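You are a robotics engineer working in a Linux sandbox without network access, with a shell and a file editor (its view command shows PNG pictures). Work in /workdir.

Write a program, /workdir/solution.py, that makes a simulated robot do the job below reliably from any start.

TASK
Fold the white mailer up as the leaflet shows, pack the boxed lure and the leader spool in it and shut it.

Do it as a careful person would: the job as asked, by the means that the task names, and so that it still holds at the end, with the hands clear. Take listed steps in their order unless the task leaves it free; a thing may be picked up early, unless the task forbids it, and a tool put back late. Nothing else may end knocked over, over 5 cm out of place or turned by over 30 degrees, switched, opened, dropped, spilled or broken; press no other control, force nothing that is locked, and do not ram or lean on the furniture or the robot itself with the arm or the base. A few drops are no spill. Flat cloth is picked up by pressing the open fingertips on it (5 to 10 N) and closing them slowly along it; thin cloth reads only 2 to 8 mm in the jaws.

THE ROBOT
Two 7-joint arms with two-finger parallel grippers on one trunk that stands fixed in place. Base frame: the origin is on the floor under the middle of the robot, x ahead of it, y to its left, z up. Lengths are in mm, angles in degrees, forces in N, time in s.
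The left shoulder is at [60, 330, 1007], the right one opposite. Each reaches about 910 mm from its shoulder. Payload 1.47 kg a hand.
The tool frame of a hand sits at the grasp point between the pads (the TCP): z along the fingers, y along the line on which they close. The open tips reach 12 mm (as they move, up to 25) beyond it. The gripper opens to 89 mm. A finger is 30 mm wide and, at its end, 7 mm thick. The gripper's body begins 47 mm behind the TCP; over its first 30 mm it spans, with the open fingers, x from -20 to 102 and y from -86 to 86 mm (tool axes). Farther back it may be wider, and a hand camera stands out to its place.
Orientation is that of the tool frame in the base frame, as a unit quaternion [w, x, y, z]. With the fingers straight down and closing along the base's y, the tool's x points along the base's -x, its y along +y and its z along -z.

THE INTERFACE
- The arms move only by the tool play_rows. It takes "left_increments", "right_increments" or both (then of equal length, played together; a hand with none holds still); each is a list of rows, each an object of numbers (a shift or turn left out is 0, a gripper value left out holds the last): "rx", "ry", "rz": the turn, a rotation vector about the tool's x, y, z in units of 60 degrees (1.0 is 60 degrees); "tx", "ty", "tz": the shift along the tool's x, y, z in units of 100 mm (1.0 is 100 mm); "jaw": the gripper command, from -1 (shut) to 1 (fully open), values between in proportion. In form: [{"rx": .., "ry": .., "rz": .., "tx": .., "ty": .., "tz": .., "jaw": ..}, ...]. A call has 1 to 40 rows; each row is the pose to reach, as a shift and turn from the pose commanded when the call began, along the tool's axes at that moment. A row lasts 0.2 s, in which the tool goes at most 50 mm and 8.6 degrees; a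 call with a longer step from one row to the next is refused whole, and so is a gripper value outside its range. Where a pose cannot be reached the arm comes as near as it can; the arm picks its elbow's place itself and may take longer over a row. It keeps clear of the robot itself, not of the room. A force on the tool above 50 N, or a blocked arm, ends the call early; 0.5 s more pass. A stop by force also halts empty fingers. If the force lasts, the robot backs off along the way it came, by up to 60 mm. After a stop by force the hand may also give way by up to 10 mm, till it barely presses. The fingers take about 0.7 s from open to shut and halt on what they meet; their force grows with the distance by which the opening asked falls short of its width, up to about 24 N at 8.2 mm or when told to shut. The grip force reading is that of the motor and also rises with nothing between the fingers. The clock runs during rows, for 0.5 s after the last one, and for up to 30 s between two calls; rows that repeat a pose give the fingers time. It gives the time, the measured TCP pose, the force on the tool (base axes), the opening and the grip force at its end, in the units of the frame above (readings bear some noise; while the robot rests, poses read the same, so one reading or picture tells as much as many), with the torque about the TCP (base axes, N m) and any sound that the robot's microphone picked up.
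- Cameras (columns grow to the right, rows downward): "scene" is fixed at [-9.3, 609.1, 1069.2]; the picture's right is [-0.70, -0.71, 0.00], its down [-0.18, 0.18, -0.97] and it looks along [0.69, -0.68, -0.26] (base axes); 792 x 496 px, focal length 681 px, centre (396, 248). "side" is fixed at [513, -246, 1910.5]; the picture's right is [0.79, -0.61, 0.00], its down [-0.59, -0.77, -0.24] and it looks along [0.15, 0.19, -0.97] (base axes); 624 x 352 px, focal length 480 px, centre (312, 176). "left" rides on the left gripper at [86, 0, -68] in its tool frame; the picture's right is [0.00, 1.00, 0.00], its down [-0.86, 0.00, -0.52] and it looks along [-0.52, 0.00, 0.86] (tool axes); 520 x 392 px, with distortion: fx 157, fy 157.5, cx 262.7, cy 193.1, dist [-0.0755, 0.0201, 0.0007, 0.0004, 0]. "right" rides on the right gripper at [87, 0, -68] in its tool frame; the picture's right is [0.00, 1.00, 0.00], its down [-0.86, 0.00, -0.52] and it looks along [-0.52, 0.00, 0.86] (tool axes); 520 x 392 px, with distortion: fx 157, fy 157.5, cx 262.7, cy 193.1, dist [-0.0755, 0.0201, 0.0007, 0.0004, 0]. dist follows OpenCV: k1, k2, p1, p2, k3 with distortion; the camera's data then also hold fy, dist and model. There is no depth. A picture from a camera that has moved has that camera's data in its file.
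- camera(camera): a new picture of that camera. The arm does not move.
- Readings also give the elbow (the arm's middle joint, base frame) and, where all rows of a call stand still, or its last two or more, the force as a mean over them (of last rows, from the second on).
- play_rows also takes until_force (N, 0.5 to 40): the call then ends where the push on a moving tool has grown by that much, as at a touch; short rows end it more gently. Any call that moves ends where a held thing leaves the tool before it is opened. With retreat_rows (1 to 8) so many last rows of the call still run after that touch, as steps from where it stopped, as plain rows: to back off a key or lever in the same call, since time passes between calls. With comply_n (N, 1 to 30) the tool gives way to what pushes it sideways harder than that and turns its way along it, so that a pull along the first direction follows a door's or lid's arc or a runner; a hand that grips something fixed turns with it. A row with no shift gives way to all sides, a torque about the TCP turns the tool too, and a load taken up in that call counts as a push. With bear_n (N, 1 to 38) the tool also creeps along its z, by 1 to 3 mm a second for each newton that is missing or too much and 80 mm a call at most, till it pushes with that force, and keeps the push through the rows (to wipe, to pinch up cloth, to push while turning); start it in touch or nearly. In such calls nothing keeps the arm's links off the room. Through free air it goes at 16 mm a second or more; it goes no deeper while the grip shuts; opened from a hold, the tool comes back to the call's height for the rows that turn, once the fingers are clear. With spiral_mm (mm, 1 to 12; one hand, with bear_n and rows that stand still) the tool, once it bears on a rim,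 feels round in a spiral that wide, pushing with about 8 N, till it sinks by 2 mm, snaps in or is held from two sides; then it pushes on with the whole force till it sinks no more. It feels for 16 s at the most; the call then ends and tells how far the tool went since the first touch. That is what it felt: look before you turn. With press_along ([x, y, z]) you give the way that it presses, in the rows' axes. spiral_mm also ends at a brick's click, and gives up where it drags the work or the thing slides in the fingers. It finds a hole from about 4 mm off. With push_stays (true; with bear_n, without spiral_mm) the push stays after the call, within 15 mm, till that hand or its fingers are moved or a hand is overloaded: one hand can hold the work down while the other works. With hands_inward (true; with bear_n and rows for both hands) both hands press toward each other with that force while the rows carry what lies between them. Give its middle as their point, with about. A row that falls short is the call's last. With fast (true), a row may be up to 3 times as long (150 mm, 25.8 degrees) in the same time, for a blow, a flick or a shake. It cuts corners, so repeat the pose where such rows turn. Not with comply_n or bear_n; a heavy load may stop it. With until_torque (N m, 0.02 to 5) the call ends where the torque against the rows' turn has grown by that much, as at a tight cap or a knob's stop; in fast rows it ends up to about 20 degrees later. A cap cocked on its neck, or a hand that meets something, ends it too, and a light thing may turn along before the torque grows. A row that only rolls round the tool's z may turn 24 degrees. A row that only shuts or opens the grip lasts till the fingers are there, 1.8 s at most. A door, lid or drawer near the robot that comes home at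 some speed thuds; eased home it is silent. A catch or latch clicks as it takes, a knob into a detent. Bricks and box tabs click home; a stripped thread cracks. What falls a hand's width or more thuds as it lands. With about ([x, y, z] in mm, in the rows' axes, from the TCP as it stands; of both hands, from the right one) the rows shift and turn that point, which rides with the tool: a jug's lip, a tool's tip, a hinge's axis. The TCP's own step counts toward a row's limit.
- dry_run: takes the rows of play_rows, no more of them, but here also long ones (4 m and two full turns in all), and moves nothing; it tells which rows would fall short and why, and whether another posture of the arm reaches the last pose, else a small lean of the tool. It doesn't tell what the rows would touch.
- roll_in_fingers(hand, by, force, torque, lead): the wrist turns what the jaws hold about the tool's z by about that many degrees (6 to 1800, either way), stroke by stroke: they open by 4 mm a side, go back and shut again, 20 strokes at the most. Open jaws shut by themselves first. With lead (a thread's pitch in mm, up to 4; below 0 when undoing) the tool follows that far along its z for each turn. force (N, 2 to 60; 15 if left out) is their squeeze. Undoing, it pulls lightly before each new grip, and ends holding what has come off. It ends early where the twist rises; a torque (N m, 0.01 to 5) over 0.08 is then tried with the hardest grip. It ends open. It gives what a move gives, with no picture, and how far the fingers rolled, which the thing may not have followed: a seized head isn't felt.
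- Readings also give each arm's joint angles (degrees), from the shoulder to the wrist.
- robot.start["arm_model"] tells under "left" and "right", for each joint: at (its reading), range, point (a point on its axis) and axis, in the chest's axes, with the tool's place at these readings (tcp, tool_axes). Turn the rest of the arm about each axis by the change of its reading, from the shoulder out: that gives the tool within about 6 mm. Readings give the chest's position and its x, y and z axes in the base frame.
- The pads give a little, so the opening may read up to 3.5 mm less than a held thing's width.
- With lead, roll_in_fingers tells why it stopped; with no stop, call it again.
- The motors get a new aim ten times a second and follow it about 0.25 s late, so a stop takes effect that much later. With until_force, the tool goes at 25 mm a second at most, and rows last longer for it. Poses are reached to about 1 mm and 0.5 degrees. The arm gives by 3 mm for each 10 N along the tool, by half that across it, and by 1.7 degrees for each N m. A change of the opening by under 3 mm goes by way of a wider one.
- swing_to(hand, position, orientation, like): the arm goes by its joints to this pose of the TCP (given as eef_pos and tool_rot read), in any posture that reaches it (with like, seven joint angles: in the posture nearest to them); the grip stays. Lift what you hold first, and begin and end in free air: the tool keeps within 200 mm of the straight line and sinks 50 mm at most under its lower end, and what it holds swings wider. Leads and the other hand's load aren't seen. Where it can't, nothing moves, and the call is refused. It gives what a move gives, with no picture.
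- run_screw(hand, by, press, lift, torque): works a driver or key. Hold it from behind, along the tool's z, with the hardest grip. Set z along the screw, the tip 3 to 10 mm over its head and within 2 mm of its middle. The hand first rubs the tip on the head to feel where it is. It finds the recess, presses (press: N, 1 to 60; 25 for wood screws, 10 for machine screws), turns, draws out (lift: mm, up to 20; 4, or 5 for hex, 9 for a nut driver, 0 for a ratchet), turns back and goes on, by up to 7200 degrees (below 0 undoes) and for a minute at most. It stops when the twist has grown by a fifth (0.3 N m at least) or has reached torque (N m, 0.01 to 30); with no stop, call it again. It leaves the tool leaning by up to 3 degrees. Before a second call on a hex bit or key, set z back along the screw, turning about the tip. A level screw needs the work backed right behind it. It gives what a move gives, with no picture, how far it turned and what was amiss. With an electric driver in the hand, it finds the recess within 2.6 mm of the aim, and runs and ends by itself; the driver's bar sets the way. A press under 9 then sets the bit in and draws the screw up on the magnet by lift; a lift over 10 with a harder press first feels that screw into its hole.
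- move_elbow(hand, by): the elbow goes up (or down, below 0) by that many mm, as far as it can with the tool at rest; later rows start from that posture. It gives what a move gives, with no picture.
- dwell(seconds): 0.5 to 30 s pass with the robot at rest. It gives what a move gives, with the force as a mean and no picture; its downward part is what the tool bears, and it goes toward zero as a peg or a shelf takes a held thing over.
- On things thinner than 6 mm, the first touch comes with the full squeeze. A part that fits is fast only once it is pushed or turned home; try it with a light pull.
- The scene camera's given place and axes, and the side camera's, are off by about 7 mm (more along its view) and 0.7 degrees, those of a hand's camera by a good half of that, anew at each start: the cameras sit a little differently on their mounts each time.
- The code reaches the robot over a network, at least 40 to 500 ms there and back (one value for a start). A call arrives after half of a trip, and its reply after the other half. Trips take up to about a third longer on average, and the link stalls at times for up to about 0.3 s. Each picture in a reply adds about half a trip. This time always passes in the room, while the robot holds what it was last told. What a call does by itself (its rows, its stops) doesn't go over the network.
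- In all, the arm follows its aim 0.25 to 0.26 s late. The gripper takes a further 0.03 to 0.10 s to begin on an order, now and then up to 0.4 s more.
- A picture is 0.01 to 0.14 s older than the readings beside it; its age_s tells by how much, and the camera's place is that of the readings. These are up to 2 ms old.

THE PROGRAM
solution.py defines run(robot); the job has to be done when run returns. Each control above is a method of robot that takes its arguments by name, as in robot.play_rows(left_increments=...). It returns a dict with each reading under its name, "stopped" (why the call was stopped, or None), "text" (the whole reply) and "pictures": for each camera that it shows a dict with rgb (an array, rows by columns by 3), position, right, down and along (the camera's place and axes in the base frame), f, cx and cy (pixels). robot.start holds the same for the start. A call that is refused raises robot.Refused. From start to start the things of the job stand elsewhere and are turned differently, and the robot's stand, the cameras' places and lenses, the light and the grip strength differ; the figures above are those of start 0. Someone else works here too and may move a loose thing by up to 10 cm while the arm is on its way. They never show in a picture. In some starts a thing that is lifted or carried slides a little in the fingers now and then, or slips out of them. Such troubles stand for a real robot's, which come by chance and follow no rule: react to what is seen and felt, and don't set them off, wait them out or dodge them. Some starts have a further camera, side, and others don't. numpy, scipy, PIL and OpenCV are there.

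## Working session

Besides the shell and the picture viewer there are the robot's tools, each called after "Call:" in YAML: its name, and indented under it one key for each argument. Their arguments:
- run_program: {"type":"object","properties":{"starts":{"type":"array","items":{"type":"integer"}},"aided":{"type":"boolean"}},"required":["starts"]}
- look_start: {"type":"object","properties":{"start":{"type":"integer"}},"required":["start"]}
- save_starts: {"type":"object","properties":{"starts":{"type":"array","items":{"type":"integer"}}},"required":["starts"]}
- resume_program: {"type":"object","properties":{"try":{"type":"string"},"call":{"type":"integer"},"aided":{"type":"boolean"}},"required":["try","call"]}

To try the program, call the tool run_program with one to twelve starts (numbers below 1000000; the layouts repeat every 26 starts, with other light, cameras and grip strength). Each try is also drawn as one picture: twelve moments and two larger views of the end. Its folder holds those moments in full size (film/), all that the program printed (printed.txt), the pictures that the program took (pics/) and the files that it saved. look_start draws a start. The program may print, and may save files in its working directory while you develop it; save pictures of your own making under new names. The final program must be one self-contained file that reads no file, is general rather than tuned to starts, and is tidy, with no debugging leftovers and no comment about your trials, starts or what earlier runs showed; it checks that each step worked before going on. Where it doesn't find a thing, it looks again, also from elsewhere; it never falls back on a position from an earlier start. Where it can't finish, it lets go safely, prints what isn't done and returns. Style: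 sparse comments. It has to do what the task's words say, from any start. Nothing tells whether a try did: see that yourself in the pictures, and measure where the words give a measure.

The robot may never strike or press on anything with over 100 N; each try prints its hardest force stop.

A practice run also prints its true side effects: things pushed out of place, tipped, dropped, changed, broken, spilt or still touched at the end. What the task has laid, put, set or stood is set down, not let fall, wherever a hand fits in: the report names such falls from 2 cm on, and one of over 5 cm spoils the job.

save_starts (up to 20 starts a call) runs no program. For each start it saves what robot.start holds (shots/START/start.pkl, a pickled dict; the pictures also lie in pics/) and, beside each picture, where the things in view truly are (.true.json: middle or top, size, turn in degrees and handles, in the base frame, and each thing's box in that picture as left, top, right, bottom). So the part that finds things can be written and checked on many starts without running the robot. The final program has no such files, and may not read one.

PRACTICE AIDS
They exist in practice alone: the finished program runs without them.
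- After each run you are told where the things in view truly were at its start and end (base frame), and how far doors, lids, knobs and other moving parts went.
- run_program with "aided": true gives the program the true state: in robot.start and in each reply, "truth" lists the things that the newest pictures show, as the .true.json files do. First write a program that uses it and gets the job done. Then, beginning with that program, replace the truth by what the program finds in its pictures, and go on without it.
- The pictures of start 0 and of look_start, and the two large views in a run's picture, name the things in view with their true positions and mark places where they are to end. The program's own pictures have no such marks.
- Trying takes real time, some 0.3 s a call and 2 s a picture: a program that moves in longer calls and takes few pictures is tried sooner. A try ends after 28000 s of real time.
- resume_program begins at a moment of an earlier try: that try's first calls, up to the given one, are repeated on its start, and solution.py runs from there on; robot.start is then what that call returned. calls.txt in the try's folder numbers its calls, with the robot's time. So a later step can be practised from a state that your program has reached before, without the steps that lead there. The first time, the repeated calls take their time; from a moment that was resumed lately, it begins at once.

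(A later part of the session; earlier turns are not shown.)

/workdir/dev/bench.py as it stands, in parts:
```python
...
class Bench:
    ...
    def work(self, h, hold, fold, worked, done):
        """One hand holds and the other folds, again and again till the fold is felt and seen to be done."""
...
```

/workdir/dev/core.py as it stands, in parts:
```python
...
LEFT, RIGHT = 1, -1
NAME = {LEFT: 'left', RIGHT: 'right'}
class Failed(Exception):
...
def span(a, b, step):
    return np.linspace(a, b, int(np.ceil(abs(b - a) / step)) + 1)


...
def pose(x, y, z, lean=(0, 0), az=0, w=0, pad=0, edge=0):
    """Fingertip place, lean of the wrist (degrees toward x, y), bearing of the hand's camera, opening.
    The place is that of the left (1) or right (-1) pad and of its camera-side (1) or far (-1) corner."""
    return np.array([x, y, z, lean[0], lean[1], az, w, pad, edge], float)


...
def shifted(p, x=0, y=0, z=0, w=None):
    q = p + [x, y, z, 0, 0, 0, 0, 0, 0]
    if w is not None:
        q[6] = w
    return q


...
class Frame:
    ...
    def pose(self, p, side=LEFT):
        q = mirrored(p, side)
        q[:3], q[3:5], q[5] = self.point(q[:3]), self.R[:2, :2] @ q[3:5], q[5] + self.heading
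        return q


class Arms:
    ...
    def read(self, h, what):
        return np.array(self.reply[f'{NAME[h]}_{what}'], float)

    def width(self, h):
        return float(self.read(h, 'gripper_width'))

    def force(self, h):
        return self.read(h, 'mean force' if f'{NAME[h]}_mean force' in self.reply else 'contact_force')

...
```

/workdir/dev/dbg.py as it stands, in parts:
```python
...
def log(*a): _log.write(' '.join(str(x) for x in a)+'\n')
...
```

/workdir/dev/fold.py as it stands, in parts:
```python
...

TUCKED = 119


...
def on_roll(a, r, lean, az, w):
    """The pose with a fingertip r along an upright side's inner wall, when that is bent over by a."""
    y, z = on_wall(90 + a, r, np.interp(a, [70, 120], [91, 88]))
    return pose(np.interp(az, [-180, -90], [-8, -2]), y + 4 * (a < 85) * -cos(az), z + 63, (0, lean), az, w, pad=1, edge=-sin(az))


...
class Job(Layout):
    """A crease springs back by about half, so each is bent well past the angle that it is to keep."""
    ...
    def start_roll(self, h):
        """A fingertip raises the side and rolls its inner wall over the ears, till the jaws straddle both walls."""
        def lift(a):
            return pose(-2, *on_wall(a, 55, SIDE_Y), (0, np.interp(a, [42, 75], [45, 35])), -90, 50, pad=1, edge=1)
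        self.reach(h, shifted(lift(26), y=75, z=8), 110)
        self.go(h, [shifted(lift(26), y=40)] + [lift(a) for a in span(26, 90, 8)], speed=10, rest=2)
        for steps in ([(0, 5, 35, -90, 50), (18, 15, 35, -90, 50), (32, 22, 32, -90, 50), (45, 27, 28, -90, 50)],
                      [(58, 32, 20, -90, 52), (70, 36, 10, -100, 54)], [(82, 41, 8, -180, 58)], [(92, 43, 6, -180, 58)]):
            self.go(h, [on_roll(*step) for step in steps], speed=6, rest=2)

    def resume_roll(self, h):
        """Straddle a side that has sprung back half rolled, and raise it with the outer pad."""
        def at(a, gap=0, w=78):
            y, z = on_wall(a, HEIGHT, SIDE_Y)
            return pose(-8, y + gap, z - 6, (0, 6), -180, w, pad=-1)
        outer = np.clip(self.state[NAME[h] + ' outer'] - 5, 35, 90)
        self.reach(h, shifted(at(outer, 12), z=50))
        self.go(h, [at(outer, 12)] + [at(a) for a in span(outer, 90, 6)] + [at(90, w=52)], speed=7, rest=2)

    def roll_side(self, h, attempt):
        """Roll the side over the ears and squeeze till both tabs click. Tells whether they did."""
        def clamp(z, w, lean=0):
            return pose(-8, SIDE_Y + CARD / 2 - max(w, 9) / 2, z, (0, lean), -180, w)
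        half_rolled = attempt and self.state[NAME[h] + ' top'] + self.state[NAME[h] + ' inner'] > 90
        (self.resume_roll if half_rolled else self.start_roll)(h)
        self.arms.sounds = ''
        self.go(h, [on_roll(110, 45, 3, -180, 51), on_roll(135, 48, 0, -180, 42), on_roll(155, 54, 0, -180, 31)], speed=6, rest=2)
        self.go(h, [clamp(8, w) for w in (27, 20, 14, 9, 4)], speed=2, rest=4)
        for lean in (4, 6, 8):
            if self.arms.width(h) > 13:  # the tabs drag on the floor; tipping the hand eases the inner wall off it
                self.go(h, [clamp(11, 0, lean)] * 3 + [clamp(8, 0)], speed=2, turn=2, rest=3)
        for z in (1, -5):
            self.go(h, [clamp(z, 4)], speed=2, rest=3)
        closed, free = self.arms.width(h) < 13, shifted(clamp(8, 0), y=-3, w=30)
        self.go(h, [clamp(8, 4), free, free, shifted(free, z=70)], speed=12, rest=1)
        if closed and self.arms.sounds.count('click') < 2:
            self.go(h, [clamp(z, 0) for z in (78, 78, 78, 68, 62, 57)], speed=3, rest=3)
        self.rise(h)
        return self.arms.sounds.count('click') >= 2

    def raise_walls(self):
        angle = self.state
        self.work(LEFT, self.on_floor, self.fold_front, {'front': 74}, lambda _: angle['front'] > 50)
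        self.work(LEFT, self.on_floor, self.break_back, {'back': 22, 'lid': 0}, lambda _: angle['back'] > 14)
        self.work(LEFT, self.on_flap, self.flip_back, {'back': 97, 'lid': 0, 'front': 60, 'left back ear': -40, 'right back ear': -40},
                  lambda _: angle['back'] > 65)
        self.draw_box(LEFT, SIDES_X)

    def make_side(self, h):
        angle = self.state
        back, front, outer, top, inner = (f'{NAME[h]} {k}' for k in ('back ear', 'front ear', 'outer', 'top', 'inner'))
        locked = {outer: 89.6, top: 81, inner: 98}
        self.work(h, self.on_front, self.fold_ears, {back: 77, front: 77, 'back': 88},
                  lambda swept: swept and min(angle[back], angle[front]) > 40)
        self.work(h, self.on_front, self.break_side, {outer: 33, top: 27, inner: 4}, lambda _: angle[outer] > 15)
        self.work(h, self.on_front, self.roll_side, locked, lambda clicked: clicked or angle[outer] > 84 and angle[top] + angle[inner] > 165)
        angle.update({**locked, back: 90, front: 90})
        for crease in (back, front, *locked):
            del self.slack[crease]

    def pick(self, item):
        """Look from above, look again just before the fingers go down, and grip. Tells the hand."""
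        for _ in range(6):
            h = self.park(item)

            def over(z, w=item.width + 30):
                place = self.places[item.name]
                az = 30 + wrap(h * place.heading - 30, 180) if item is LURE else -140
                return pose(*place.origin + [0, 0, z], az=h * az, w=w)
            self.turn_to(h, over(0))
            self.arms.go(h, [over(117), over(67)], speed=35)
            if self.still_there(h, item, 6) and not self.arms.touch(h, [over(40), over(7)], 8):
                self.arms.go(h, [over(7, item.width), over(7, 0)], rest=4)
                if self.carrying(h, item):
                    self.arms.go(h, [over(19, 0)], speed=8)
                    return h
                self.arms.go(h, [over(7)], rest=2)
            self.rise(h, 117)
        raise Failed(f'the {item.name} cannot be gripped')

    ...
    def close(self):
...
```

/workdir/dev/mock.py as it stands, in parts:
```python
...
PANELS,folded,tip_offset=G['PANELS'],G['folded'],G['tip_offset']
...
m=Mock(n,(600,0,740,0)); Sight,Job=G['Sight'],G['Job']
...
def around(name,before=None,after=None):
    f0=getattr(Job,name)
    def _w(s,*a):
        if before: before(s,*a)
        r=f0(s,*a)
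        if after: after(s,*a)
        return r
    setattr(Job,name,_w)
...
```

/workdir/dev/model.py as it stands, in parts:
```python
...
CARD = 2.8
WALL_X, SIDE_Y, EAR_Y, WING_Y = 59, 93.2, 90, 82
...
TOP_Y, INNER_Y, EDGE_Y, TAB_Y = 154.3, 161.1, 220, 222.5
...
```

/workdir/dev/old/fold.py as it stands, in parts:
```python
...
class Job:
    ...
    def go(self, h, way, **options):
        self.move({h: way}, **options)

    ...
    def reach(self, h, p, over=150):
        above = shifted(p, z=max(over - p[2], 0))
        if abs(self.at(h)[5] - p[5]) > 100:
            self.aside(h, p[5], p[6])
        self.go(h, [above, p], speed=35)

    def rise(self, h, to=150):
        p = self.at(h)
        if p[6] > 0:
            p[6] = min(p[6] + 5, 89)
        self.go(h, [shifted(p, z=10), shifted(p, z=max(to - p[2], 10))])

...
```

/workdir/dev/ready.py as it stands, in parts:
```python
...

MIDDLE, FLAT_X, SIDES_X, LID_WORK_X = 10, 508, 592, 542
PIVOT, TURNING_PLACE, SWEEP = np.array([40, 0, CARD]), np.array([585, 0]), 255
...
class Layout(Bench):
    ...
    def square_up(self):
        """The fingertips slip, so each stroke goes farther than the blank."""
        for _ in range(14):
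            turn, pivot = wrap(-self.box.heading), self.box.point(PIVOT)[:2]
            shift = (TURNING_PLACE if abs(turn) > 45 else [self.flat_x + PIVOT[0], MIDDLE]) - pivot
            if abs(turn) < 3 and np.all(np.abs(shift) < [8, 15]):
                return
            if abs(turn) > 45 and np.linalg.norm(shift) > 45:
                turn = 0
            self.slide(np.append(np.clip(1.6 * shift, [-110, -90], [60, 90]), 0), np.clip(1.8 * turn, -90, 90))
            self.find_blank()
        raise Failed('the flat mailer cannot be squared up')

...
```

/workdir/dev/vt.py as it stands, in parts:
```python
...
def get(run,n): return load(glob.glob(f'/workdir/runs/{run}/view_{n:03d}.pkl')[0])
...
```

```bash
cd /workdir/dev; cp fold.py fold_060.py; python - <<'E'
s=open('fold.py').read()
a=s.index("        for steps in ([(0, 5, 35, -90, 50)")
b=s.index("    def raise_walls(self):")
s=s[:a]+'''        for steps in ([(0, 5, 35, -90, 50), (18, 15, 35, -90, 50), (32, 22, 32, -90, 50), (45, 27, 28, -90, 50)],
                      [(58, 32, 20, -90, 52), (70, 36, 10, -100, 54)], [(82, 41, 8, -180, 58)], [(92, 43, 6, -180, 58)],
                      [(110, 45, 3, -180, 51), (135, 48, 0, -180, 42), (155, 54, 0, -180, 31)]):
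            self.go(h, [on_roll(*step) for step in steps], speed=6, rest=2)

    def resume_roll(self, h):
        """A side that has sprung back half rolled curls up again under a fingertip on its inner wall."""
        def at(f):
            angles = np.add(SPRUNG, np.multiply(f, (38, 39, 20)))
            R, t = folded(dict(zip(('left outer', 'left top', 'left inner'), angles)))['left inner']
            return pose(*R @ [-8, INNER_Y + 48, 0] + t, (0, np.interp(f, [.5, .9], [6, 0])), -180, np.interp(f, [.45, 1], [60, 31]), pad=1)
        self.reach(h, at(-.4))
        self.go(h, [at(f) for f in span(-.4, 1, .05)], speed=6, rest=2)

    def lock_side(self, h):
        """Squeeze the walls together and push both tabs into their slots. Tells whether they clicked."""
        def clamp(z, w):
            return pose(-8, SIDE_Y + CARD / 2 - max(w, 9) / 2, z, az=-180, w=w)
        self.arms.sounds = ''
        for _ in range(3):
            # The tabs drag on the floor, so the jaws rise as they close.
            for z, w in ((7, 30), (8, 26), (9.5, 22), (11, 18), (12, 14), (13, 9), (14, 0)):
                self.go(h, [clamp(z, w)], speed=2, rest=2)
            closed = self.arms.width(h) < 13
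            if closed:
                break
            self.go(h, [clamp(14, 36)], rest=2)
        for z in (7, 1, -5) if closed else ():
            self.go(h, [clamp(z, 4)], speed=2, rest=3)
        free = shifted(clamp(8, 0), y=-3, w=30) if closed else clamp(14, 50)
        self.go(h, [clamp(8, 4)] * closed + [free, free, shifted(free, z=78 - free[2])], speed=12, rest=1)
        if closed and self.arms.sounds.count('click') < 2:
            self.go(h, [clamp(z, 0) for z in (78, 78, 78, 68, 62, 57)], speed=3, rest=3)
        self.rise(h)
        return self.arms.sounds.count('click') >= 2

'''+s[b:]
a=s.index("    def make_side(self, h):")
b=s.index("    def pick(self, item):")
s=s[:a]+'''    def make_side(self, h):
        angle = self.state
        back, front, outer, top, inner = (f'{NAME[h]} {k}' for k in ('back ear', 'front ear', 'outer', 'top', 'inner'))
        shape = {outer: 33, top: 27, inner: 4}

        def roll(h, _):
            (self.resume_roll if shape[inner] > 30 else self.start_roll)(h)
            shape.update(zip(shape, SPRUNG))
            clicked = self.lock_side(h)
            shape.update(zip(shape, LOCKED if clicked else SPRUNG))
            return clicked
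        self.work(h, self.on_front, self.fold_ears, {back: 77, front: 77, 'back': 88},
                  lambda swept: swept and min(angle[back], angle[front]) > 40)
        self.work(h, self.on_front, self.break_side, shape, lambda _: angle[outer] > 15)
        self.work(h, self.on_front, roll, shape, lambda clicked: clicked or angle[outer] > 84 and angle[top] + angle[inner] > 165)
        for crease, value in zip((back, front, *shape), (90, 90, *LOCKED)):
            angle[crease] = value
            del self.slack[crease]

'''+s[b:]
s=s.replace("TUCKED = 119\n","SPRUNG, LOCKED = (52, 56, 38), (89.6, 81, 98)  # a side's outer, top and inner creases\nTUCKED = 119\n")
open('fold.py','w').write(s)
E
cat > hk2.py <<'E'

_LAY=[(568,0),(579,-59),(683,-10),(685,36),(571,122),(631,31),(580,48),(570,0),(631,-164),(535,-35),(557,112),(568,-96)]
def _k(s):
    t=s.arms.robot.start['truth']; t=t.get('things',t) if isinstance(t,dict) else t
    c=[x for x in t if x['name']=='white mailer'][0]['centre']
    return int(np.argmin([np.hypot(c[0]-a,c[1]-b) for a,b in _LAY]))
_P=[(0,0,-3),(0,-3,0),(0,0,0),(0,0,3),(0,3,-3),(0,-3,-3)]
def _st(s,h,tag):
    a=s.arms.robot.ang; n=NAME[h]; m=s.arms.robot.T['white mailer']
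    log('X',tag,f"w{s.arms.width(h):.0f} g{float(s.arms.read(h,'gripper_force')):.0f} fz{s.arms.force(h)[2]:.0f} o{a[n+' outer']:.0f} t{a[n+' top']:.0f} i{a[n+' inner']:.0f} c{s.arms.sounds.count('click')}")
class _Abort(Exception): pass
_go0=Bench.go; _lock0=Job.lock_side; _res0=Job.resume_roll; _S={'in':None,'n':{}}
def _go(self,h,way,**k):
    _go0(self,h,way,**k)
    if _S['in'] and len(way)==1 and way[0][2]<15:
        _st(self,h,f'{way[0][6]:.0f}')
        if _S['in']!='log' and way[0][6]==_S['in'][1]:
            mode=_S['in'][0]; _S['in']=None; log('X ABORT',mode)
            if mode=='fail': raise Failed('test')
            free=pose(-8,SIDE_Y+CARD/2-25,14,az=-180,w=50); _go0(self,h,[free,free,shifted(free,z=64)],speed=12,rest=1); self.rise(h); raise _Abort()
Bench.go=_go
def _lock(self,h):
    k=_k(self); n=_S['n'][h]=_S['n'].get(h,0)+1; sab=n==1 and (k%2==0)==(h==RIGHT)
    _S['in']=(('free',22),('free',14),('fail',18))[k//2%3] if sab else 'log'
    d=_P[k//2] if n==1 and not sab else (0,0,0); old={q:self.state[q] for q in 'xyz'}
    log('X ==',k,NAME[h],n,str(d).replace(' ','')); _st(self,h,'in')
    self.state['y']+=d[1]*h; self.state['z']+=d[2]
    try: return _lock0(self,h)
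    except _Abort: return False
    finally: _S['in']=None; self.state.update(old); _st(self,h,'out')
Job.lock_side=_lock
def _res(self,h):
    _st(self,h,'RESUME'); _res0(self,h)
Job.resume_roll=_res
E
./mk dbg.py; grep -n "ROLL" mock.py | cut -c1-250; grep -B6 -A3 "SHORT" ../runs/062_start263/log.txt | cut -c1-130
```

```text
154:if os.environ.get('ROLL'):
[93] press:6<bear r[-5.4 -3.4 21.4]w52
[94] LOOK l True 0.95 125 0.3s err [-0.1  0.4 -0.2] [516.   13.5  -1.5]
[98] fold_front:5<raise_walls l[-2.9  0.7 -2.4]w0 r[-2.1 -2.1 20.6]w52 B=3 F=38 M[519, 14, 744, -2, 3]
[99] fold_front:6<raise_walls l[-7.9  2.3  8.3]w0 r[ 0.4 -1.5 17.8]w52 B=0 rfe=-16 F=142 lfe=-16 M[520, 15, 741, -3, 0]
[100] fold_front:7<raise_walls l[ 0.1  0.8 -0.1]w0 r[ 1.  -2.  17.8]w52 rfe=-2 F=74 lfe=-2
[104] LOOK l True 0.96 121 0.3s err [ 0.1  0.4 -0.1] [520.1  15.4  -3. ] F=73/74
  SHORT left hand out of reach, approached as far as the arm can: row 8 (row 8: the arm is stretched; short by 4.0 mm and 0.0 de
PRINT backing off: left hand out of reach, approached as far as the arm can: row 8 (row 8: the arm is stretched; short by 4.0 mm a
[106] back_off:8<raise_walls l[-0.3  0.1 -0.2]w89 r[-0.7 -1.1 18.3]w52
[107] back_off:8<raise_walls l[ 0.1 -0.5  0.7]w88 r[ 0.2 -1.4 18.8]w52
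```

```bash
cd /workdir/dev; sed -i 's/^MIDDLE, FLAT_X, SIDES_X, LID_WORK_X = 10, 508,/MIDDLE, FLAT_X, SIDES_X, LID_WORK_X = 10, 505,/; s/np.all(np.abs(shift) < \[8, 15\])/np.all(np.abs(shift) < [6, 15])/' ready.py; sed -n '150,160p' mock.py | cut -c1-200
```

```text
around('fold_wing',before=lambda s,h,a:m.grip.update({G['NAME'][h]:9}),after=lambda s,h,a:m.grip.clear())
LID=['back','lid','tuck','left wing','right wing','left back ear','right back ear']
for name,act in dict(fold_front=['front','left front ear','right front ear'],break_back=LID,flip_back=LID,fold_ears=['@ front ear','@ back ear'],break_side=['@ outer','@ top','@ inner'],roll_side=['@ 
    around(name,before=lambda s,h,a,act=act:m.active.update(k.replace('@',G['NAME'][h]) for k in act),after=lambda s,h,a:m.active.clear())
if os.environ.get('ROLL'):
    def rs(s,h,a):
        s.state.update({G['NAME'][h]+' outer':50}); m.active.update(G['NAME'][h]+k for k in(' outer',' top',' inner')); s.resume_roll(h); m.active.clear()
    Job.start_roll=lambda s,h:rs(s,h,0)
if os.environ.get('ONLY'): G['Job'].raise_walls=lambda s:sys.exit()
G['run'](m); print('rows',m.rows,'calls',G['JOB'].arms.robot.n)
if m.shots: cv2.imwrite('/workdir/pics/mock.png',np.vstack(m.shots))
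```

```bash
cd /workdir/dev; grep -n "roll_side" mock.py | cut -c1-330; python - <<'E'
s=open('mock.py').read()
s=s.replace("roll_side=['@ outer','@ top','@ inner']","start_roll=['@ outer','@ top','@ inner'],lock_side=['@ outer','@ top','@ inner']")
s=s.replace("around('roll_side'","around('lock_side'")
open('mock.py','w').write(s)
E
./mk dbg.py; (timeout 280 python mock.py 0 2>&1 | tail -8 | cut -c1-170) & (ROLL=1 timeout 280 python mock.py 3 2>&1 | tail -12 | cut -c1-170 > /tmp/m3.txt); wait; echo ---; cat /tmp/m3.txt
```

```text
152:for name,act in dict(fold_front=['front','left front ear','right front ear'],break_back=LID,flip_back=LID,fold_ears=['@ front ear','@ back ear'],break_side=['@ outer','@ top','@ inner'],roll_side=['@ outer','@ top','@ inner','@ front ear','@ back ear'],break_tuck=['tuck','lid'],fold_wing=['@ wing'],shut=LID[1:5]).items():
Traceback (most recent call last):
  File "/workdir/dev/mock.py", line 153, in <module>
    around(name,before=lambda s,h,a,act=act:m.active.update(k.replace('@',G['NAME'][h]) for k in act),after=lambda s,h,a:m.active.clear())
    ~~~~~~^^^^^^^^^^^^^^^^^^^^^^^^^^^^^^^^^^^^^^^^^^^^^^^^^^^^^^^^^^^^^^^^^^^^^^^^^^^^^^^^^^^^^^^^^^^^^^^^^^^^^^^^^^^^^^^^^^^^^^^^^^^^^^^^
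  File "/workdir/dev/mock.py", line 134, in around
    f0=getattr(Job,name)
AttributeError: type object 'Job' has no attribute 'roll_side'. Did you mean: 'lock_side'?
---
Traceback (most recent call last):
  File "/workdir/dev/mock.py", line 153, in <module>
    around(name,before=lambda s,h,a,act=act:m.active.update(k.replace('@',G['NAME'][h]) for k in act),after=lambda s,h,a:m.active.clear())
    ~~~~~~^^^^^^^^^^^^^^^^^^^^^^^^^^^^^^^^^^^^^^^^^^^^^^^^^^^^^^^^^^^^^^^^^^^^^^^^^^^^^^^^^^^^^^^^^^^^^^^^^^^^^^^^^^^^^^^^^^^^^^^^^^^^^^^^
  File "/workdir/dev/mock.py", line 134, in around
    f0=getattr(Job,name)
AttributeError: type object 'Job' has no attribute 'roll_side'. Did you mean: 'lock_side'?
```

```bash
cd /workdir/dev; python - <<'E'
s=open('mock.py').read()
v="['@ outer','@ top','@ inner','@ front ear','@ back ear']"
s=s.replace("roll_side="+v,"start_roll="+v+",lock_side="+v)
s=s.replace("around(name,before=lambda s,h,a,act=act:","around(name,before=lambda s,h,*a,act=act:").replace("for k in act),after=lambda s,h,a:","for k in act),after=lambda s,h,*a:")
s=s.replace("s.resume_roll(h); m.active.clear()","s.resume_roll(h)")
open('mock.py','w').write(s)
E
(timeout 280 python mock.py 0 2>&1 | tail -8 | cut -c1-170) & (ROLL=1 timeout 280 python mock.py 3 2>&1 | tail -12 | cut -c1-170 > /tmp/m3.txt); wait; echo ---; cat /tmp/m3.txt
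```

```text
lock_side:18<roll:3<make_side:14: l.tip-F=-0 l.link-F=-0
rise:4<lock_side:19<roll:3: l.tip-F=-0 l.link-F=-0
aside:4<reach:2<stand_by:2: l.tip-F=-0 l.link-F=-0
reach:3<stand_by:2<look:7: l.tip-F=-0 l.link-F=-0
aside:4<back_off:11<give_up:8: l.tip-F=-0 l.link-F=-0
let_go:4<back_off:10<give_up:8: l.tip-F=-0 l.link-F=-1
Stopped: the right outer will not stay folded. Not done: fold the right side, fold the left side, pack the boxed lure, pack the leader spool, shut the lid.
rows 1724 calls 215
---
lock_side:14<roll:3<make_side:14: l.link-F=-0 l.tip-F=-0
lock_side:14<roll:3<make_side:14: l.link-F=-0 l.tip-F=-0
lock_side:14<roll:3<make_side:14: l.link-F=-0 l.tip-F=-0 r.tip-table=-5
lock_side:16<roll:3<make_side:14: l.link-F=-0 l.tip-F=-0
lock_side:18<roll:3<make_side:14: l.link-F=-0 l.tip-F=-0
rise:4<lock_side:19<roll:3: l.link-F=-0 l.tip-F=-0
aside:4<reach:2<stand_by:2: l.link-F=-0 l.tip-F=-0
reach:3<stand_by:2<look:7: l.link-F=-0 l.tip-F=-0
aside:4<back_off:11<give_up:8: l.link-F=-0 l.tip-F=-0
let_go:4<back_off:10<give_up:8: l.link-F=-1 l.tip-F=-0
Stopped: the right outer will not stay folded. Not done: fold the right side, fold the left side, pack the boxed lure, pack the leader spool, shut the lid.
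rows 1922 calls 231
```

```bash
cd /workdir/dev; sed -i "s/^if os.environ.get('ROLL'):/_ls=Job.lock_side\nJob.lock_side=lambda s,h:_ls(s,h) or True\n&/" mock.py; (ROLL=1 timeout 280 python mock.py 0 > /tmp/m3.txt 2>&1); grep "resume_roll\|lock_side" /tmp/m3.txt | sed 's/[lr].link-F=-[01]//; s/[lr].tip-F=-[01]//' | awk 'NF>1' | cut -c1-150 | head -12; tail -2 /tmp/m3.txt; ./mk dbg.py hk2.py; python -c "import ast;ast.parse(open('/workdir/solution.py').read())"
```

```text
reach:3<resume_roll:6<roll:1:   r.j7=7
resume_roll:7<roll:1<make_side:14: r.j7=7   r.tip-rfe=-1 r.tip-rbe=-1 r.link-rfe=4
lock_side:14<roll:3<make_side:14:   r.tip-table=-5
reach:3<resume_roll:6<roll:1:   l.j7=5
resume_roll:7<roll:1<make_side:14: l.j7=5   l.tip-lfe=-1 l.tip-lbe=-1 l.link-lfe=4
lock_side:14<roll:3<make_side:14:   l.tip-table=-5
The mailer is folded, packed and shut.
rows 2435 calls 298
```

```bash
cd /workdir/dev; python - <<'E'
s=open('fold.py').read()
s=s.replace("""            return pose(*R @ [-8, INNER_Y + 48, 0] + t, (0, np.interp(f, [.5, .9], [6, 0])), -180, np.interp(f, [.45, 1], [60, 31]), pad=1)
""","""            lean, az, w = (np.interp(f, [0, .45, 1], v) for v in ([6, 6, 0], [-168, -180, -180], [60, 60, 31]))
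            return pose(*R @ [-8, INNER_Y + 48, 0] + t, (0, lean), az, w, pad=1)
""")
open('fold.py','w').write(s)
E
./mk dbg.py; (ROLL=1 timeout 280 python mock.py 0 > /tmp/m3.txt 2>&1); grep -c "resume_roll.*j7" /tmp/m3.txt; tail -2 /tmp/m3.txt; ./mk dbg.py hk2.py
```

```text
1
The mailer is folded, packed and shut.
rows 2435 calls 298
```

Call:
run_program:
  starts: [260,261,262,263,264,265,266,267,268,269,270,271]
  aided: true

```text
start 260: the program ran to its end; ended at 626 s after 258 calls; force stops 0; side effects: none; picture: runs/063_start260/film.png
truly, at the start (base frame, mm): white mailer middle [568.0, 0.0, 741.0], turned -65.0 degrees; boxed lure middle [649.0, 284.0, 749.0], turned 15.0 degrees; white mailer inside top [572.0, 2.0, 743.0], turned -65.0 degrees; leader spool middle [753.0, -236.0, 748.0], turned 122.0 degrees; white mailer left inner wall middle [488.0, 174.0, 741.0], turned to 0.0 degrees (shut 90.0, open 0.0); white mailer left wall top middle [502.0, 143.0, 741.0], turned to 0.0 degrees (shut 90.0, open 0.0); white mailer left outer wall middle [516.0, 113.0, 741.0], turned to -0.0 degrees (shut 90.0, open 0.0); white mailer left back ear middle [599.0, 142.0, 741.0], turned to 0.0 degrees (shut 90.0, open 0.0); white mailer left front ear middle [439.0, 69.0, 741.0], turned to -0.0 degrees (shut 90.0, open 0.0); white mailer left lid wing middle [686.0, 170.0, 741.0], turned to 0.0 degrees (shut 90.0, open 0.0); white mailer back wall middle [649.0, 38.0, 741.0], turned to -0.0 degrees (shut 90.0, open 0.0); white mailer front wall middle [487.0, -37.0, 741.0], turned to 0.0 degrees (shut 90.0, open 0.0); white mailer lid middle [729.0, 74.0, 741.0], turned to -0.0 degrees (shut 90.0, open 0.0); white mailer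 tuck flap middle [806.0, 110.0, 741.0], turned to -0.0 degrees (shut 90.0, open 0.0); white mailer right outer wall middle [620.0, -113.0, 741.0], turned to -0.0 degrees (shut 90.0, open 0.0); white mailer right back ear middle [697.0, -68.0, 741.0], turned to 0.0 degrees (shut 90.0, open 0.0)
truly, at the end (base frame, mm): white mailer middle [591.0, 16.0, 741.0], turned -91.0 degrees; boxed lure middle [674.0, 328.0, 749.0], turned 15.0 degrees; white mailer inside top [595.0, 16.0, 743.0], turned -91.0 degrees; leader spool middle [688.0, -260.0, 748.0], turned 122.0 degrees; white mailer left front ear middle [526.0, 133.0, 769.0], turned to -4.0 degrees (shut 90.0, open 0.0); white mailer left lid wing middle [653.0, 119.0, 861.0], turned to 0.2 degrees (shut 90.0, open 0.0); white mailer right lid wing middle [649.0, -90.0, 861.0], turned to 1.2 degrees (shut 90.0, open 0.0); white mailer left inner wall middle [595.0, 207.0, 743.0], turned to 0.8 degrees (shut 90.0, open 0.0); white mailer right wall top middle [588.0, -136.0, 752.0], turned to 117.7 degrees (shut 90.0, open 0.0); white mailer right front ear middle [549.0, -69.0, 776.0], turned to 99.6 degrees (shut 90.0, open 0.0); white mailer left wall top middle [594.0, 174.0, 742.0], turned to 0.7 degrees (shut 90.0, open 0.0); white mailer right inner wall middle [589.0, -104.0, 753.0], turned to 58.5 degrees (shut 90.0, open 0.0); white mailer left outer wall middle [594.0, 140.0, 742.0], turned to 0.5 degrees (shut 90.0, open 0.0); white mailer right outer wall middle [589.0, -108.0, 746.0], turned to 7.6 degrees (shut 90.0, open 0.0); white mailer tuck flap middle [652.0, 15.0, 944.0], turned to -0.0 degrees (shut 90.0, open 0.0); white mailer right back ear middle [623.0, -70.0, 771.0], turned to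 100.7 degrees (shut 90.0, open 0.0)
truly, parts that move: white mailer left inner wall turns from 90 (shut) to 0 (open) degrees: 0 at the start, 0 to 1.4 on the way, 0.8 at the end; white mailer left wall top turns from 90 (shut) to 0 (open) degrees: 0 at the start, 0 to 4.1 on the way, 0.7 at the end; white mailer left outer wall turns from 90 (shut) to 0 (open) degrees: -0 at the start, -0 to 3.5 on the way, 0.5 at the end; white mailer left back ear turns from 90 (shut) to 0 (open) degrees: 0 at the start, -75.4 to 0 on the way, -38.2 at the end; white mailer left front ear turns from 90 (shut) to 0 (open) degrees: -0 at the start, -17.8 to -0 on the way, -4 at the end; white mailer left lid wing turns from 90 (shut) to 0 (open) degrees: 0 at the start, -0.7 to 8.1 on the way, 0.2 at the end; white mailer back wall turns from 90 (shut) to 0 (open) degrees: -0 at the start, -0 to 161.6 on the way, 90.5 at the end; white mailer front wall turns from 90 (shut) to 0 (open) degrees: 0 at the start, 0 to 143.1 on the way, 76.1 at the end
Stopped: the right outer will not stay folded. Not done: fold the right side, fold the left side, pack the boxed lure, pack the leader spool, shut the lid.

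start 261: the program ran to its end; ended at 562 s after 192 calls; force stops 0; side effects: none; picture: runs/063_start261/film.png
truly, at the start (base frame, mm): white mailer middle [579.0, -59.0, 741.0], turned -63.0 degrees; boxed lure middle [621.0, 326.0, 749.0], turned -151.0 degrees; white mailer inside top [583.0, -58.0, 743.0], turned -63.0 degrees; leader spool middle [573.0, -346.0, 748.0], turned -125.0 degrees; white mailer left inner wall middle [492.0, 111.0, 741.0], turned to 0.0 degrees (shut 90.0, open 0.0); white mailer left wall top middle [507.0, 81.0, 741.0], turned to 0.0 degrees (shut 90.0, open 0.0); white mailer left outer wall middle [523.0, 51.0, 741.0], turned to -0.0 degrees (shut 90.0, open 0.0); white mailer left front ear middle [448.0, 4.0, 741.0], turned to -0.0 degrees (shut 90.0, open 0.0); white mailer left back ear middle [605.0, 84.0, 741.0], turned to 0.0 degrees (shut 90.0, open 0.0); white mailer front wall middle [500.0, -100.0, 741.0], turned to 0.0 degrees (shut 90.0, open 0.0); white mailer right front ear middle [554.0, -203.0, 741.0], turned to -0.0 degrees (shut 90.0, open 0.0); white mailer left lid wing middle [691.0, 115.0, 741.0], turned to 0.0 degrees (shut 90.0, open 0.0); white mailer back wall middle [659.0, -19.0, 741.0], turned to -0.0 degrees (shut 90.0, open 0.0); white mailer right outer wall middle [636.0, -170.0, 741.0], turned to -0.0 degrees (shut 90.0, open 0.0); white mailer right wall top middle [651.0, -200.0, 741.0], turned to 0.0 degrees (shut 90.0, open 0.0); white mailer lid middle [737.0, 22.0, 741.0], turned to -0.0 degrees (shut 90.0, open 0.0)
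truly, at the end (base frame, mm): white mailer middle [599.0, 17.0, 741.0], turned -95.0 degrees; boxed lure middle [621.0, 326.0, 749.0], turned -151.0 degrees; white mailer inside top [603.0, 17.0, 743.0], turned -95.0 degrees; leader spool middle [573.0, -346.0, 748.0], turned -125.0 degrees; white mailer left inner wall middle [611.0, 169.0, 794.0], turned to 38.5 degrees (shut 90.0, open 0.0); white mailer left front ear middle [573.0, 114.0, 770.0], turned to 81.3 degrees (shut 90.0, open 0.0); white mailer left wall top middle [611.0, 171.0, 761.0], turned to 42.0 degrees (shut 90.0, open 0.0); white mailer left lid wing middle [674.0, 116.0, 861.0], turned to 0.2 degrees (shut 90.0, open 0.0); white mailer right lid wing middle [657.0, -92.0, 861.0], turned to 0.0 degrees (shut 90.0, open 0.0); white mailer right wall top middle [591.0, -73.0, 803.0], turned to 80.6 degrees (shut 90.0, open 0.0); white mailer left outer wall middle [609.0, 140.0, 750.0], turned to 15.6 degrees (shut 90.0, open 0.0); white mailer right front ear middle [559.0, -70.0, 770.0], turned to 89.5 degrees (shut 90.0, open 0.0); white mailer right outer wall middle [591.0, -76.0, 772.0], turned to 89.6 degrees (shut 90.0, open 0.0); white mailer left back ear middle [642.0, 110.0, 772.0], turned to 75.9 degrees (shut 90.0, open 0.0); white mailer right inner wall middle [592.0, -69.0, 774.0], turned to 98.7 degrees (shut 90.0, open 0.0); white mailer front wall middle [540.0, 22.0, 772.0], turned to 90.4 degrees (shut 90.0, open 0.0)
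truly, parts that move: white mailer left inner wall turns from 90 (shut) to 0 (open) degrees: 0 at the start, -1.2 to 93.9 on the way, 38.5 at the end; white mailer left wall top turns from 90 (shut) to 0 (open) degrees: 0 at the start, 0 to 96.1 on the way, 42 at the end; white mailer left outer wall turns from 90 (shut) to 0 (open) degrees: -0 at the start, -0 to 90.4 on the way, 15.6 at the end; white mailer left front ear turns from 90 (shut) to 0 (open) degrees: -0 at the start, -16.3 to 152 on the way, 81.3 at the end; white mailer left back ear turns from 90 (shut) to 0 (open) degrees: 0 at the start, -74.9 to 143.4 on the way, 75.9 at the end; white mailer front wall turns from 90 (shut) to 0 (open) degrees: 0 at the start, 0 to 142.4 on the way, 90.4 at the end; white mailer right front ear turns from 90 (shut) to 0 (open) degrees: -0 at the start, -16.3 to 152.5 on the way, 89.5 at the end; white mailer left lid wing turns from 90 (shut) to 0 (open) degrees: 0 at the start, -0.5 to 7.8 on the way, 0.2 at the end
Stopped: the mailer cannot be made out. Not done: fold the left side, pack the boxed lure, pack the leader spool, shut the lid.

start 262: the program ran to its end; ended at 684 s after 276 calls; force stops 0; side effects: none; picture: runs/063_start262/film.png
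truly, at the start (base frame, mm): white mailer middle [683.0, -10.0, 741.0], turned 124.0 degrees; boxed lure middle [642.0, 282.0, 749.0], turned 58.0 degrees; white mailer inside top [680.0, -12.0, 743.0], turned 124.0 degrees; leader spool middle [839.0, -250.0, 748.0], turned -34.0 degrees; white mailer tuck flap middle [466.0, -156.0, 741.0], turned to -0.0 degrees (shut 90.0, open 0.0); white mailer lid middle [536.0, -109.0, 741.0], turned to -0.0 degrees (shut 90.0, open 0.0); white mailer left lid wing middle [593.0, -196.0, 741.0], turned to 0.0 degrees (shut 90.0, open 0.0); white mailer right lid wing middle [477.0, -22.0, 741.0], turned to 0.0 degrees (shut 90.0, open 0.0); white mailer back wall middle [609.0, -60.0, 741.0], turned to -0.0 degrees (shut 90.0, open 0.0); white mailer left back ear middle [674.0, -156.0, 741.0], turned to 0.0 degrees (shut 90.0, open 0.0); white mailer right inner wall middle [577.0, 149.0, 741.0], turned to 0.0 degrees (shut 90.0, open 0.0); white mailer right back ear middle [545.0, 37.0, 741.0], turned to 0.0 degrees (shut 90.0, open 0.0); white mailer right wall top middle [596.0, 121.0, 741.0], turned to 0.0 degrees (shut 90.0, open 0.0); white mailer right outer wall middle [614.0, 93.0, 741.0], turned to -0.0 degrees (shut 90.0, open 0.0); white mailer left outer wall middle [752.0, -113.0, 741.0], turned to -0.0 degrees (shut 90.0, open 0.0); white mailer right front ear middle [692.0, 135.0, 741.0], turned to -0.0 degrees (shut 90.0, open 0.0)
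truly, at the end (base frame, mm): white mailer middle [590.0, 16.0, 741.0], turned -91.0 degrees; boxed lure middle [648.0, 339.0, 749.0], turned 59.0 degrees; white mailer inside top [594.0, 16.0, 743.0], turned -91.0 degrees; leader spool middle [675.0, -288.0, 748.0], turned -34.0 degrees; white mailer left front ear middle [524.0, 133.0, 769.0], turned to -2.8 degrees (shut 90.0, open 0.0); white mailer left lid wing middle [656.0, 119.0, 861.0], turned to 0.3 degrees (shut 90.0, open 0.0); white mailer right inner wall middle [588.0, -113.0, 777.0], turned to 34.6 degrees (shut 90.0, open 0.0); white mailer right front ear middle [546.0, -78.0, 777.0], turned to 79.0 degrees (shut 90.0, open 0.0); white mailer right wall top middle [587.0, -137.0, 755.0], turned to 96.1 degrees (shut 90.0, open 0.0); white mailer left inner wall middle [593.0, 207.0, 743.0], turned to 0.9 degrees (shut 90.0, open 0.0); white mailer right lid wing middle [652.0, -90.0, 861.0], turned to 0.2 degrees (shut 90.0, open 0.0); white mailer left wall top middle [593.0, 174.0, 742.0], turned to 0.9 degrees (shut 90.0, open 0.0); white mailer right outer wall middle [588.0, -108.0, 747.0], turned to 9.4 degrees (shut 90.0, open 0.0); white mailer left outer wall middle [592.0, 140.0, 742.0], turned to 0.4 degrees (shut 90.0, open 0.0); white mailer right back ear middle [623.0, -82.0, 772.0], turned to 74.3 degrees (shut 90.0, open 0.0); white mailer tuck flap middle [658.0, 15.0, 944.0], turned to 0.2 degrees (shut 90.0, open 0.0)
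truly, parts that move: white mailer tuck flap turns from 90 (shut) to 0 (open) degrees: -0 at the start, -0 to 0.3 on the way, 0.2 at the end; white mailer lid turns from 90 (shut) to 0 (open) degrees: -0 at the start, -3.6 to 11 on the way, 0.1 at the end; white mailer left lid wing turns from 90 (shut) to 0 (open) degrees: 0 at the start, -0.1 to 7.7 on the way, 0.3 at the end; white mailer right lid wing turns from 90 (shut) to 0 (open) degrees: 0 at the start, 0 to 0.3 on the way, 0.2 at the end; white mailer back wall turns from 90 (shut) to 0 (open) degrees: -0 at the start, -0 to 161.5 on the way, 87.8 at the end; white mailer left back ear turns from 90 (shut) to 0 (open) degrees: 0 at the start, -75.1 to 0.3 on the way, -38 at the end; white mailer right inner wall turns from 90 (shut) to 0 (open) degrees: 0 at the start, -34 to 106.3 on the way, 34.6 at the end; white mailer right back ear turns from 90 (shut) to 0 (open) degrees: 0 at the start, -75.1 to 142.5 on the way, 74.3 at the end
Stopped: the right outer will not stay folded. Not done: fold the right side, fold the left side, pack the boxed lure, pack the leader spool, shut the lid.

start 263: the program ran to its end; ended at 366 s after 133 calls; force stops 0; side effects: none; picture: runs/063_start263/film.png
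truly, at the start (base frame, mm): white mailer middle [685.0, 36.0, 741.0], turned 87.0 degrees; boxed lure middle [873.0, 407.0, 749.0], turned -95.0 degrees; white mailer inside top [681.0, 37.0, 743.0], turned 87.0 degrees; leader spool middle [725.0, -274.0, 748.0], turned -3.0 degrees
truly, at the end (base frame, mm): white mailer middle [509.0, 17.0, 741.0], turned -90.0 degrees; boxed lure middle [692.0, 400.0, 749.0], turned -102.0 degrees; white mailer inside top [513.0, 17.0, 743.0], turned -90.0 degrees; leader spool middle [725.0, -274.0, 748.0], turned -3.0 degrees; white mailer left lid wing middle [571.0, 122.0, 861.0], turned to 0.4 degrees (shut 90.0, open 0.0); white mailer right lid wing middle [571.0, -87.0, 861.0], turned to 0.3 degrees (shut 90.0, open 0.0); white mailer left front ear middle [440.0, 133.0, 769.0], turned to -4.9 degrees (shut 90.0, open 0.0); white mailer right inner wall middle [509.0, -174.0, 742.0], turned to 0.4 degrees (shut 90.0, open 0.0); white mailer left inner wall middle [508.0, 209.0, 742.0], turned to 0.0 degrees (shut 90.0, open 0.0); white mailer right front ear middle [440.0, -99.0, 769.0], turned to -4.9 degrees (shut 90.0, open 0.0); white mailer left wall top middle [508.0, 175.0, 742.0], turned to 0.1 degrees (shut 90.0, open 0.0); white mailer right wall top middle [509.0, -141.0, 742.0], turned to -0.4 degrees (shut 90.0, open 0.0); white mailer left outer wall middle [509.0, 141.0, 742.0], turned to 0.0 degrees (shut 90.0, open 0.0); white mailer tuck flap middle [574.0, 17.0, 944.0], turned to -0.8 degrees (shut 90.0, open 0.0); white mailer right outer wall middle [509.0, -107.0, 742.0], turned to 0.1 degrees (shut 90.0, open 0.0); white mailer left back ear middle [585.0, 128.0, 770.0], turned to -38.7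 degrees (shut 90.0, open 0.0)
truly, parts that move: white mailer right lid wing turns from 90 (shut) to 0 (open) degrees: 0 at the start, 0 to 0.3 on the way, 0.3 at the end; white mailer right back ear turns from 90 (shut) to 0 (open) degrees: 0 at the start, -74.5 to 0.3 on the way, -38.8 at the end; white mailer lid turns from 90 (shut) to 0 (open) degrees: -0 at the start, -3.7 to 11.6 on the way, 0.1 at the end; white mailer right inner wall turns from 90 (shut) to 0 (open) degrees: 0 at the start, 0 to 0.8 on the way, 0.4 at the end; white mailer right wall top turns from 90 (shut) to 0 (open) degrees: 0 at the start, -0.7 to 0.2 on the way, -0.4 at the end; white mailer tuck flap turns from 90 (shut) to 0 (open) degrees: -0 at the start, -0.8 to 0.4 on the way, -0.8 at the end; white mailer right outer wall turns from 90 (shut) to 0 (open) degrees: -0 at the start, -0.1 to 0.6 on the way, 0.1 at the end; white mailer back wall turns from 90 (shut) to 0 (open) degrees: -0 at the start, -0.1 to 161.3 on the way, 93.5 at the end
Stopped: the mailer cannot be made out. Not done: raise the front and back walls, fold the right side, fold the left side, pack the boxed lure, pack the leader spool, shut the lid.

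start 264: the program ran to its end; ended at 892 s after 359 calls; force stops 0; side effects: none; picture: runs/063_start264/film.png
truly, at the start (base frame, mm): white mailer middle [571.0, 122.0, 741.0], turned -96.0 degrees; boxed lure middle [792.0, 488.0, 749.0], turned -178.0 degrees; white mailer inside top [575.0, 122.0, 743.0], turned -96.0 degrees; leader spool middle [681.0, -189.0, 748.0], turned -34.0 degrees; white mailer left inner wall middle [591.0, 312.0, 741.0], turned to 0.0 degrees (shut 90.0, open 0.0); white mailer left front ear middle [495.0, 247.0, 741.0], turned to -0.0 degrees (shut 90.0, open 0.0); white mailer left wall top middle [587.0, 279.0, 741.0], turned to 0.0 degrees (shut 90.0, open 0.0); white mailer left outer wall middle [584.0, 245.0, 741.0], turned to -0.0 degrees (shut 90.0, open 0.0); white mailer left back ear middle [671.0, 228.0, 741.0], turned to 0.0 degrees (shut 90.0, open 0.0); white mailer front wall middle [482.0, 132.0, 741.0], turned to 0.0 degrees (shut 90.0, open 0.0); white mailer left lid wing middle [759.0, 207.0, 741.0], turned to 0.0 degrees (shut 90.0, open 0.0); white mailer back wall middle [660.0, 113.0, 741.0], turned to -0.0 degrees (shut 90.0, open 0.0)
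truly, at the end (base frame, mm): white mailer middle [543.0, 9.0, 741.0], turned -90.0 degrees; boxed lure middle [575.0, 11.0, 752.0], turned -89.0 degrees; white mailer inside top [547.0, 9.0, 743.0], turned -90.0 degrees; leader spool middle [521.0, 9.0, 751.0], turned 8.0 degrees; white mailer right wall top middle [544.0, -81.0, 803.0], turned to 80.5 degrees (shut 90.0, open 0.0); white mailer left wall top middle [543.0, 99.0, 803.0], turned to 80.6 degrees (shut 90.0, open 0.0); white mailer right outer wall middle [544.0, -84.0, 772.0], turned to 89.6 degrees (shut 90.0, open 0.0); white mailer right lid wing middle [544.0, -68.0, 778.0], turned to 103.0 degrees (shut 90.0, open 0.0); white mailer right inner wall middle [544.0, -77.0, 774.0], turned to 98.7 degrees (shut 90.0, open 0.0); white mailer left outer wall middle [542.0, 103.0, 772.0], turned to 89.6 degrees (shut 90.0, open 0.0); white mailer left lid wing middle [543.0, 87.0, 778.0], turned to 101.7 degrees (shut 90.0, open 0.0); white mailer left inner wall middle [543.0, 95.0, 774.0], turned to 98.6 degrees (shut 90.0, open 0.0); white mailer right front ear middle [511.0, -81.0, 771.0], turned to 89.5 degrees (shut 90.0, open 0.0); white mailer right back ear middle [576.0, -81.0, 770.0], turned to 89.5 degrees (shut 90.0, open 0.0); white mailer left front ear middle [509.0, 99.0, 771.0], turned to 89.5 degrees (shut 90.0, open 0.0); white mailer left back ear middle [575.0, 99.0, 770.0], turned to 89.5 degrees (shut 90.0, open 0.0)
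truly, parts that move: white mailer left inner wall turns from 90 (shut) to 0 (open) degrees: 0 at the start, -0.9 to 103.7 on the way, 98.6 at the end; white mailer left front ear turns from 90 (shut) to 0 (open) degrees: -0 at the start, -15.7 to 146.5 on the way, 89.5 at the end; white mailer left wall top turns from 90 (shut) to 0 (open) degrees: 0 at the start, 0 to 91.9 on the way, 80.6 at the end; white mailer left outer wall turns from 90 (shut) to 0 (open) degrees: -0 at the start, -0 to 90.4 on the way, 89.6 at the end; white mailer left back ear turns from 90 (shut) to 0 (open) degrees: 0 at the start, -74.6 to 143.6 on the way, 89.5 at the end; white mailer front wall turns from 90 (shut) to 0 (open) degrees: 0 at the start, 0 to 142.3 on the way, 89.1 at the end; white mailer left lid wing turns from 90 (shut) to 0 (open) degrees: 0 at the start, -0.1 to 172 on the way, 101.7 at the end; white mailer back wall turns from 90 (shut) to 0 (open) degrees: -0 at the start, -0 to 161.3 on the way, 91.3 at the end
backing off: test
The mailer is folded, packed and shut.

start 265: the program ran to its end; ended at 924 s after 362 calls; force stops 0; side effects: none; picture: runs/063_start265/film.png
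truly, at the start (base frame, mm): white mailer middle [631.0, 31.0, 741.0], turned 39.0 degrees; boxed lure middle [768.0, 257.0, 749.0], turned -170.0 degrees; white mailer inside top [629.0, 34.0, 743.0], turned 39.0 degrees; leader spool middle [730.0, -207.0, 748.0], turned -34.0 degrees
truly, at the end (base frame, mm): white mailer middle [584.0, 9.0, 741.0], turned -90.0 degrees; boxed lure middle [651.0, 343.0, 749.0], turned -170.0 degrees; white mailer inside top [588.0, 9.0, 743.0], turned -90.0 degrees; leader spool middle [693.0, -286.0, 748.0], turned -34.0 degrees; white mailer left wall top middle [585.0, 141.0, 792.0], turned to 33.8 degrees (shut 90.0, open 0.0); white mailer left inner wall middle [585.0, 115.0, 811.0], turned to 63.9 degrees (shut 90.0, open 0.0); white mailer left lid wing middle [641.0, 113.0, 861.0], turned to -0.8 degrees (shut 90.0, open 0.0); white mailer left front ear middle [552.0, 100.0, 771.0], turned to 86.9 degrees (shut 90.0, open 0.0); white mailer right lid wing middle [640.0, -96.0, 861.0], turned to 0.2 degrees (shut 90.0, open 0.0); white mailer left outer wall middle [585.0, 121.0, 765.0], turned to 51.0 degrees (shut 90.0, open 0.0); white mailer right wall top middle [584.0, -82.0, 803.0], turned to 81.1 degrees (shut 90.0, open 0.0); white mailer right front ear middle [551.0, -81.0, 771.0], turned to 89.5 degrees (shut 90.0, open 0.0); white mailer right outer wall middle [584.0, -85.0, 772.0], turned to 89.6 degrees (shut 90.0, open 0.0); white mailer left back ear middle [617.0, 100.0, 770.0], turned to 87.8 degrees (shut 90.0, open 0.0); white mailer right inner wall middle [584.0, -78.0, 774.0], turned to 98.1 degrees (shut 90.0, open 0.0); white mailer tuck flap middle [639.0, 9.0, 944.0], turned to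 0.2 degrees (shut 90.0, open 0.0)
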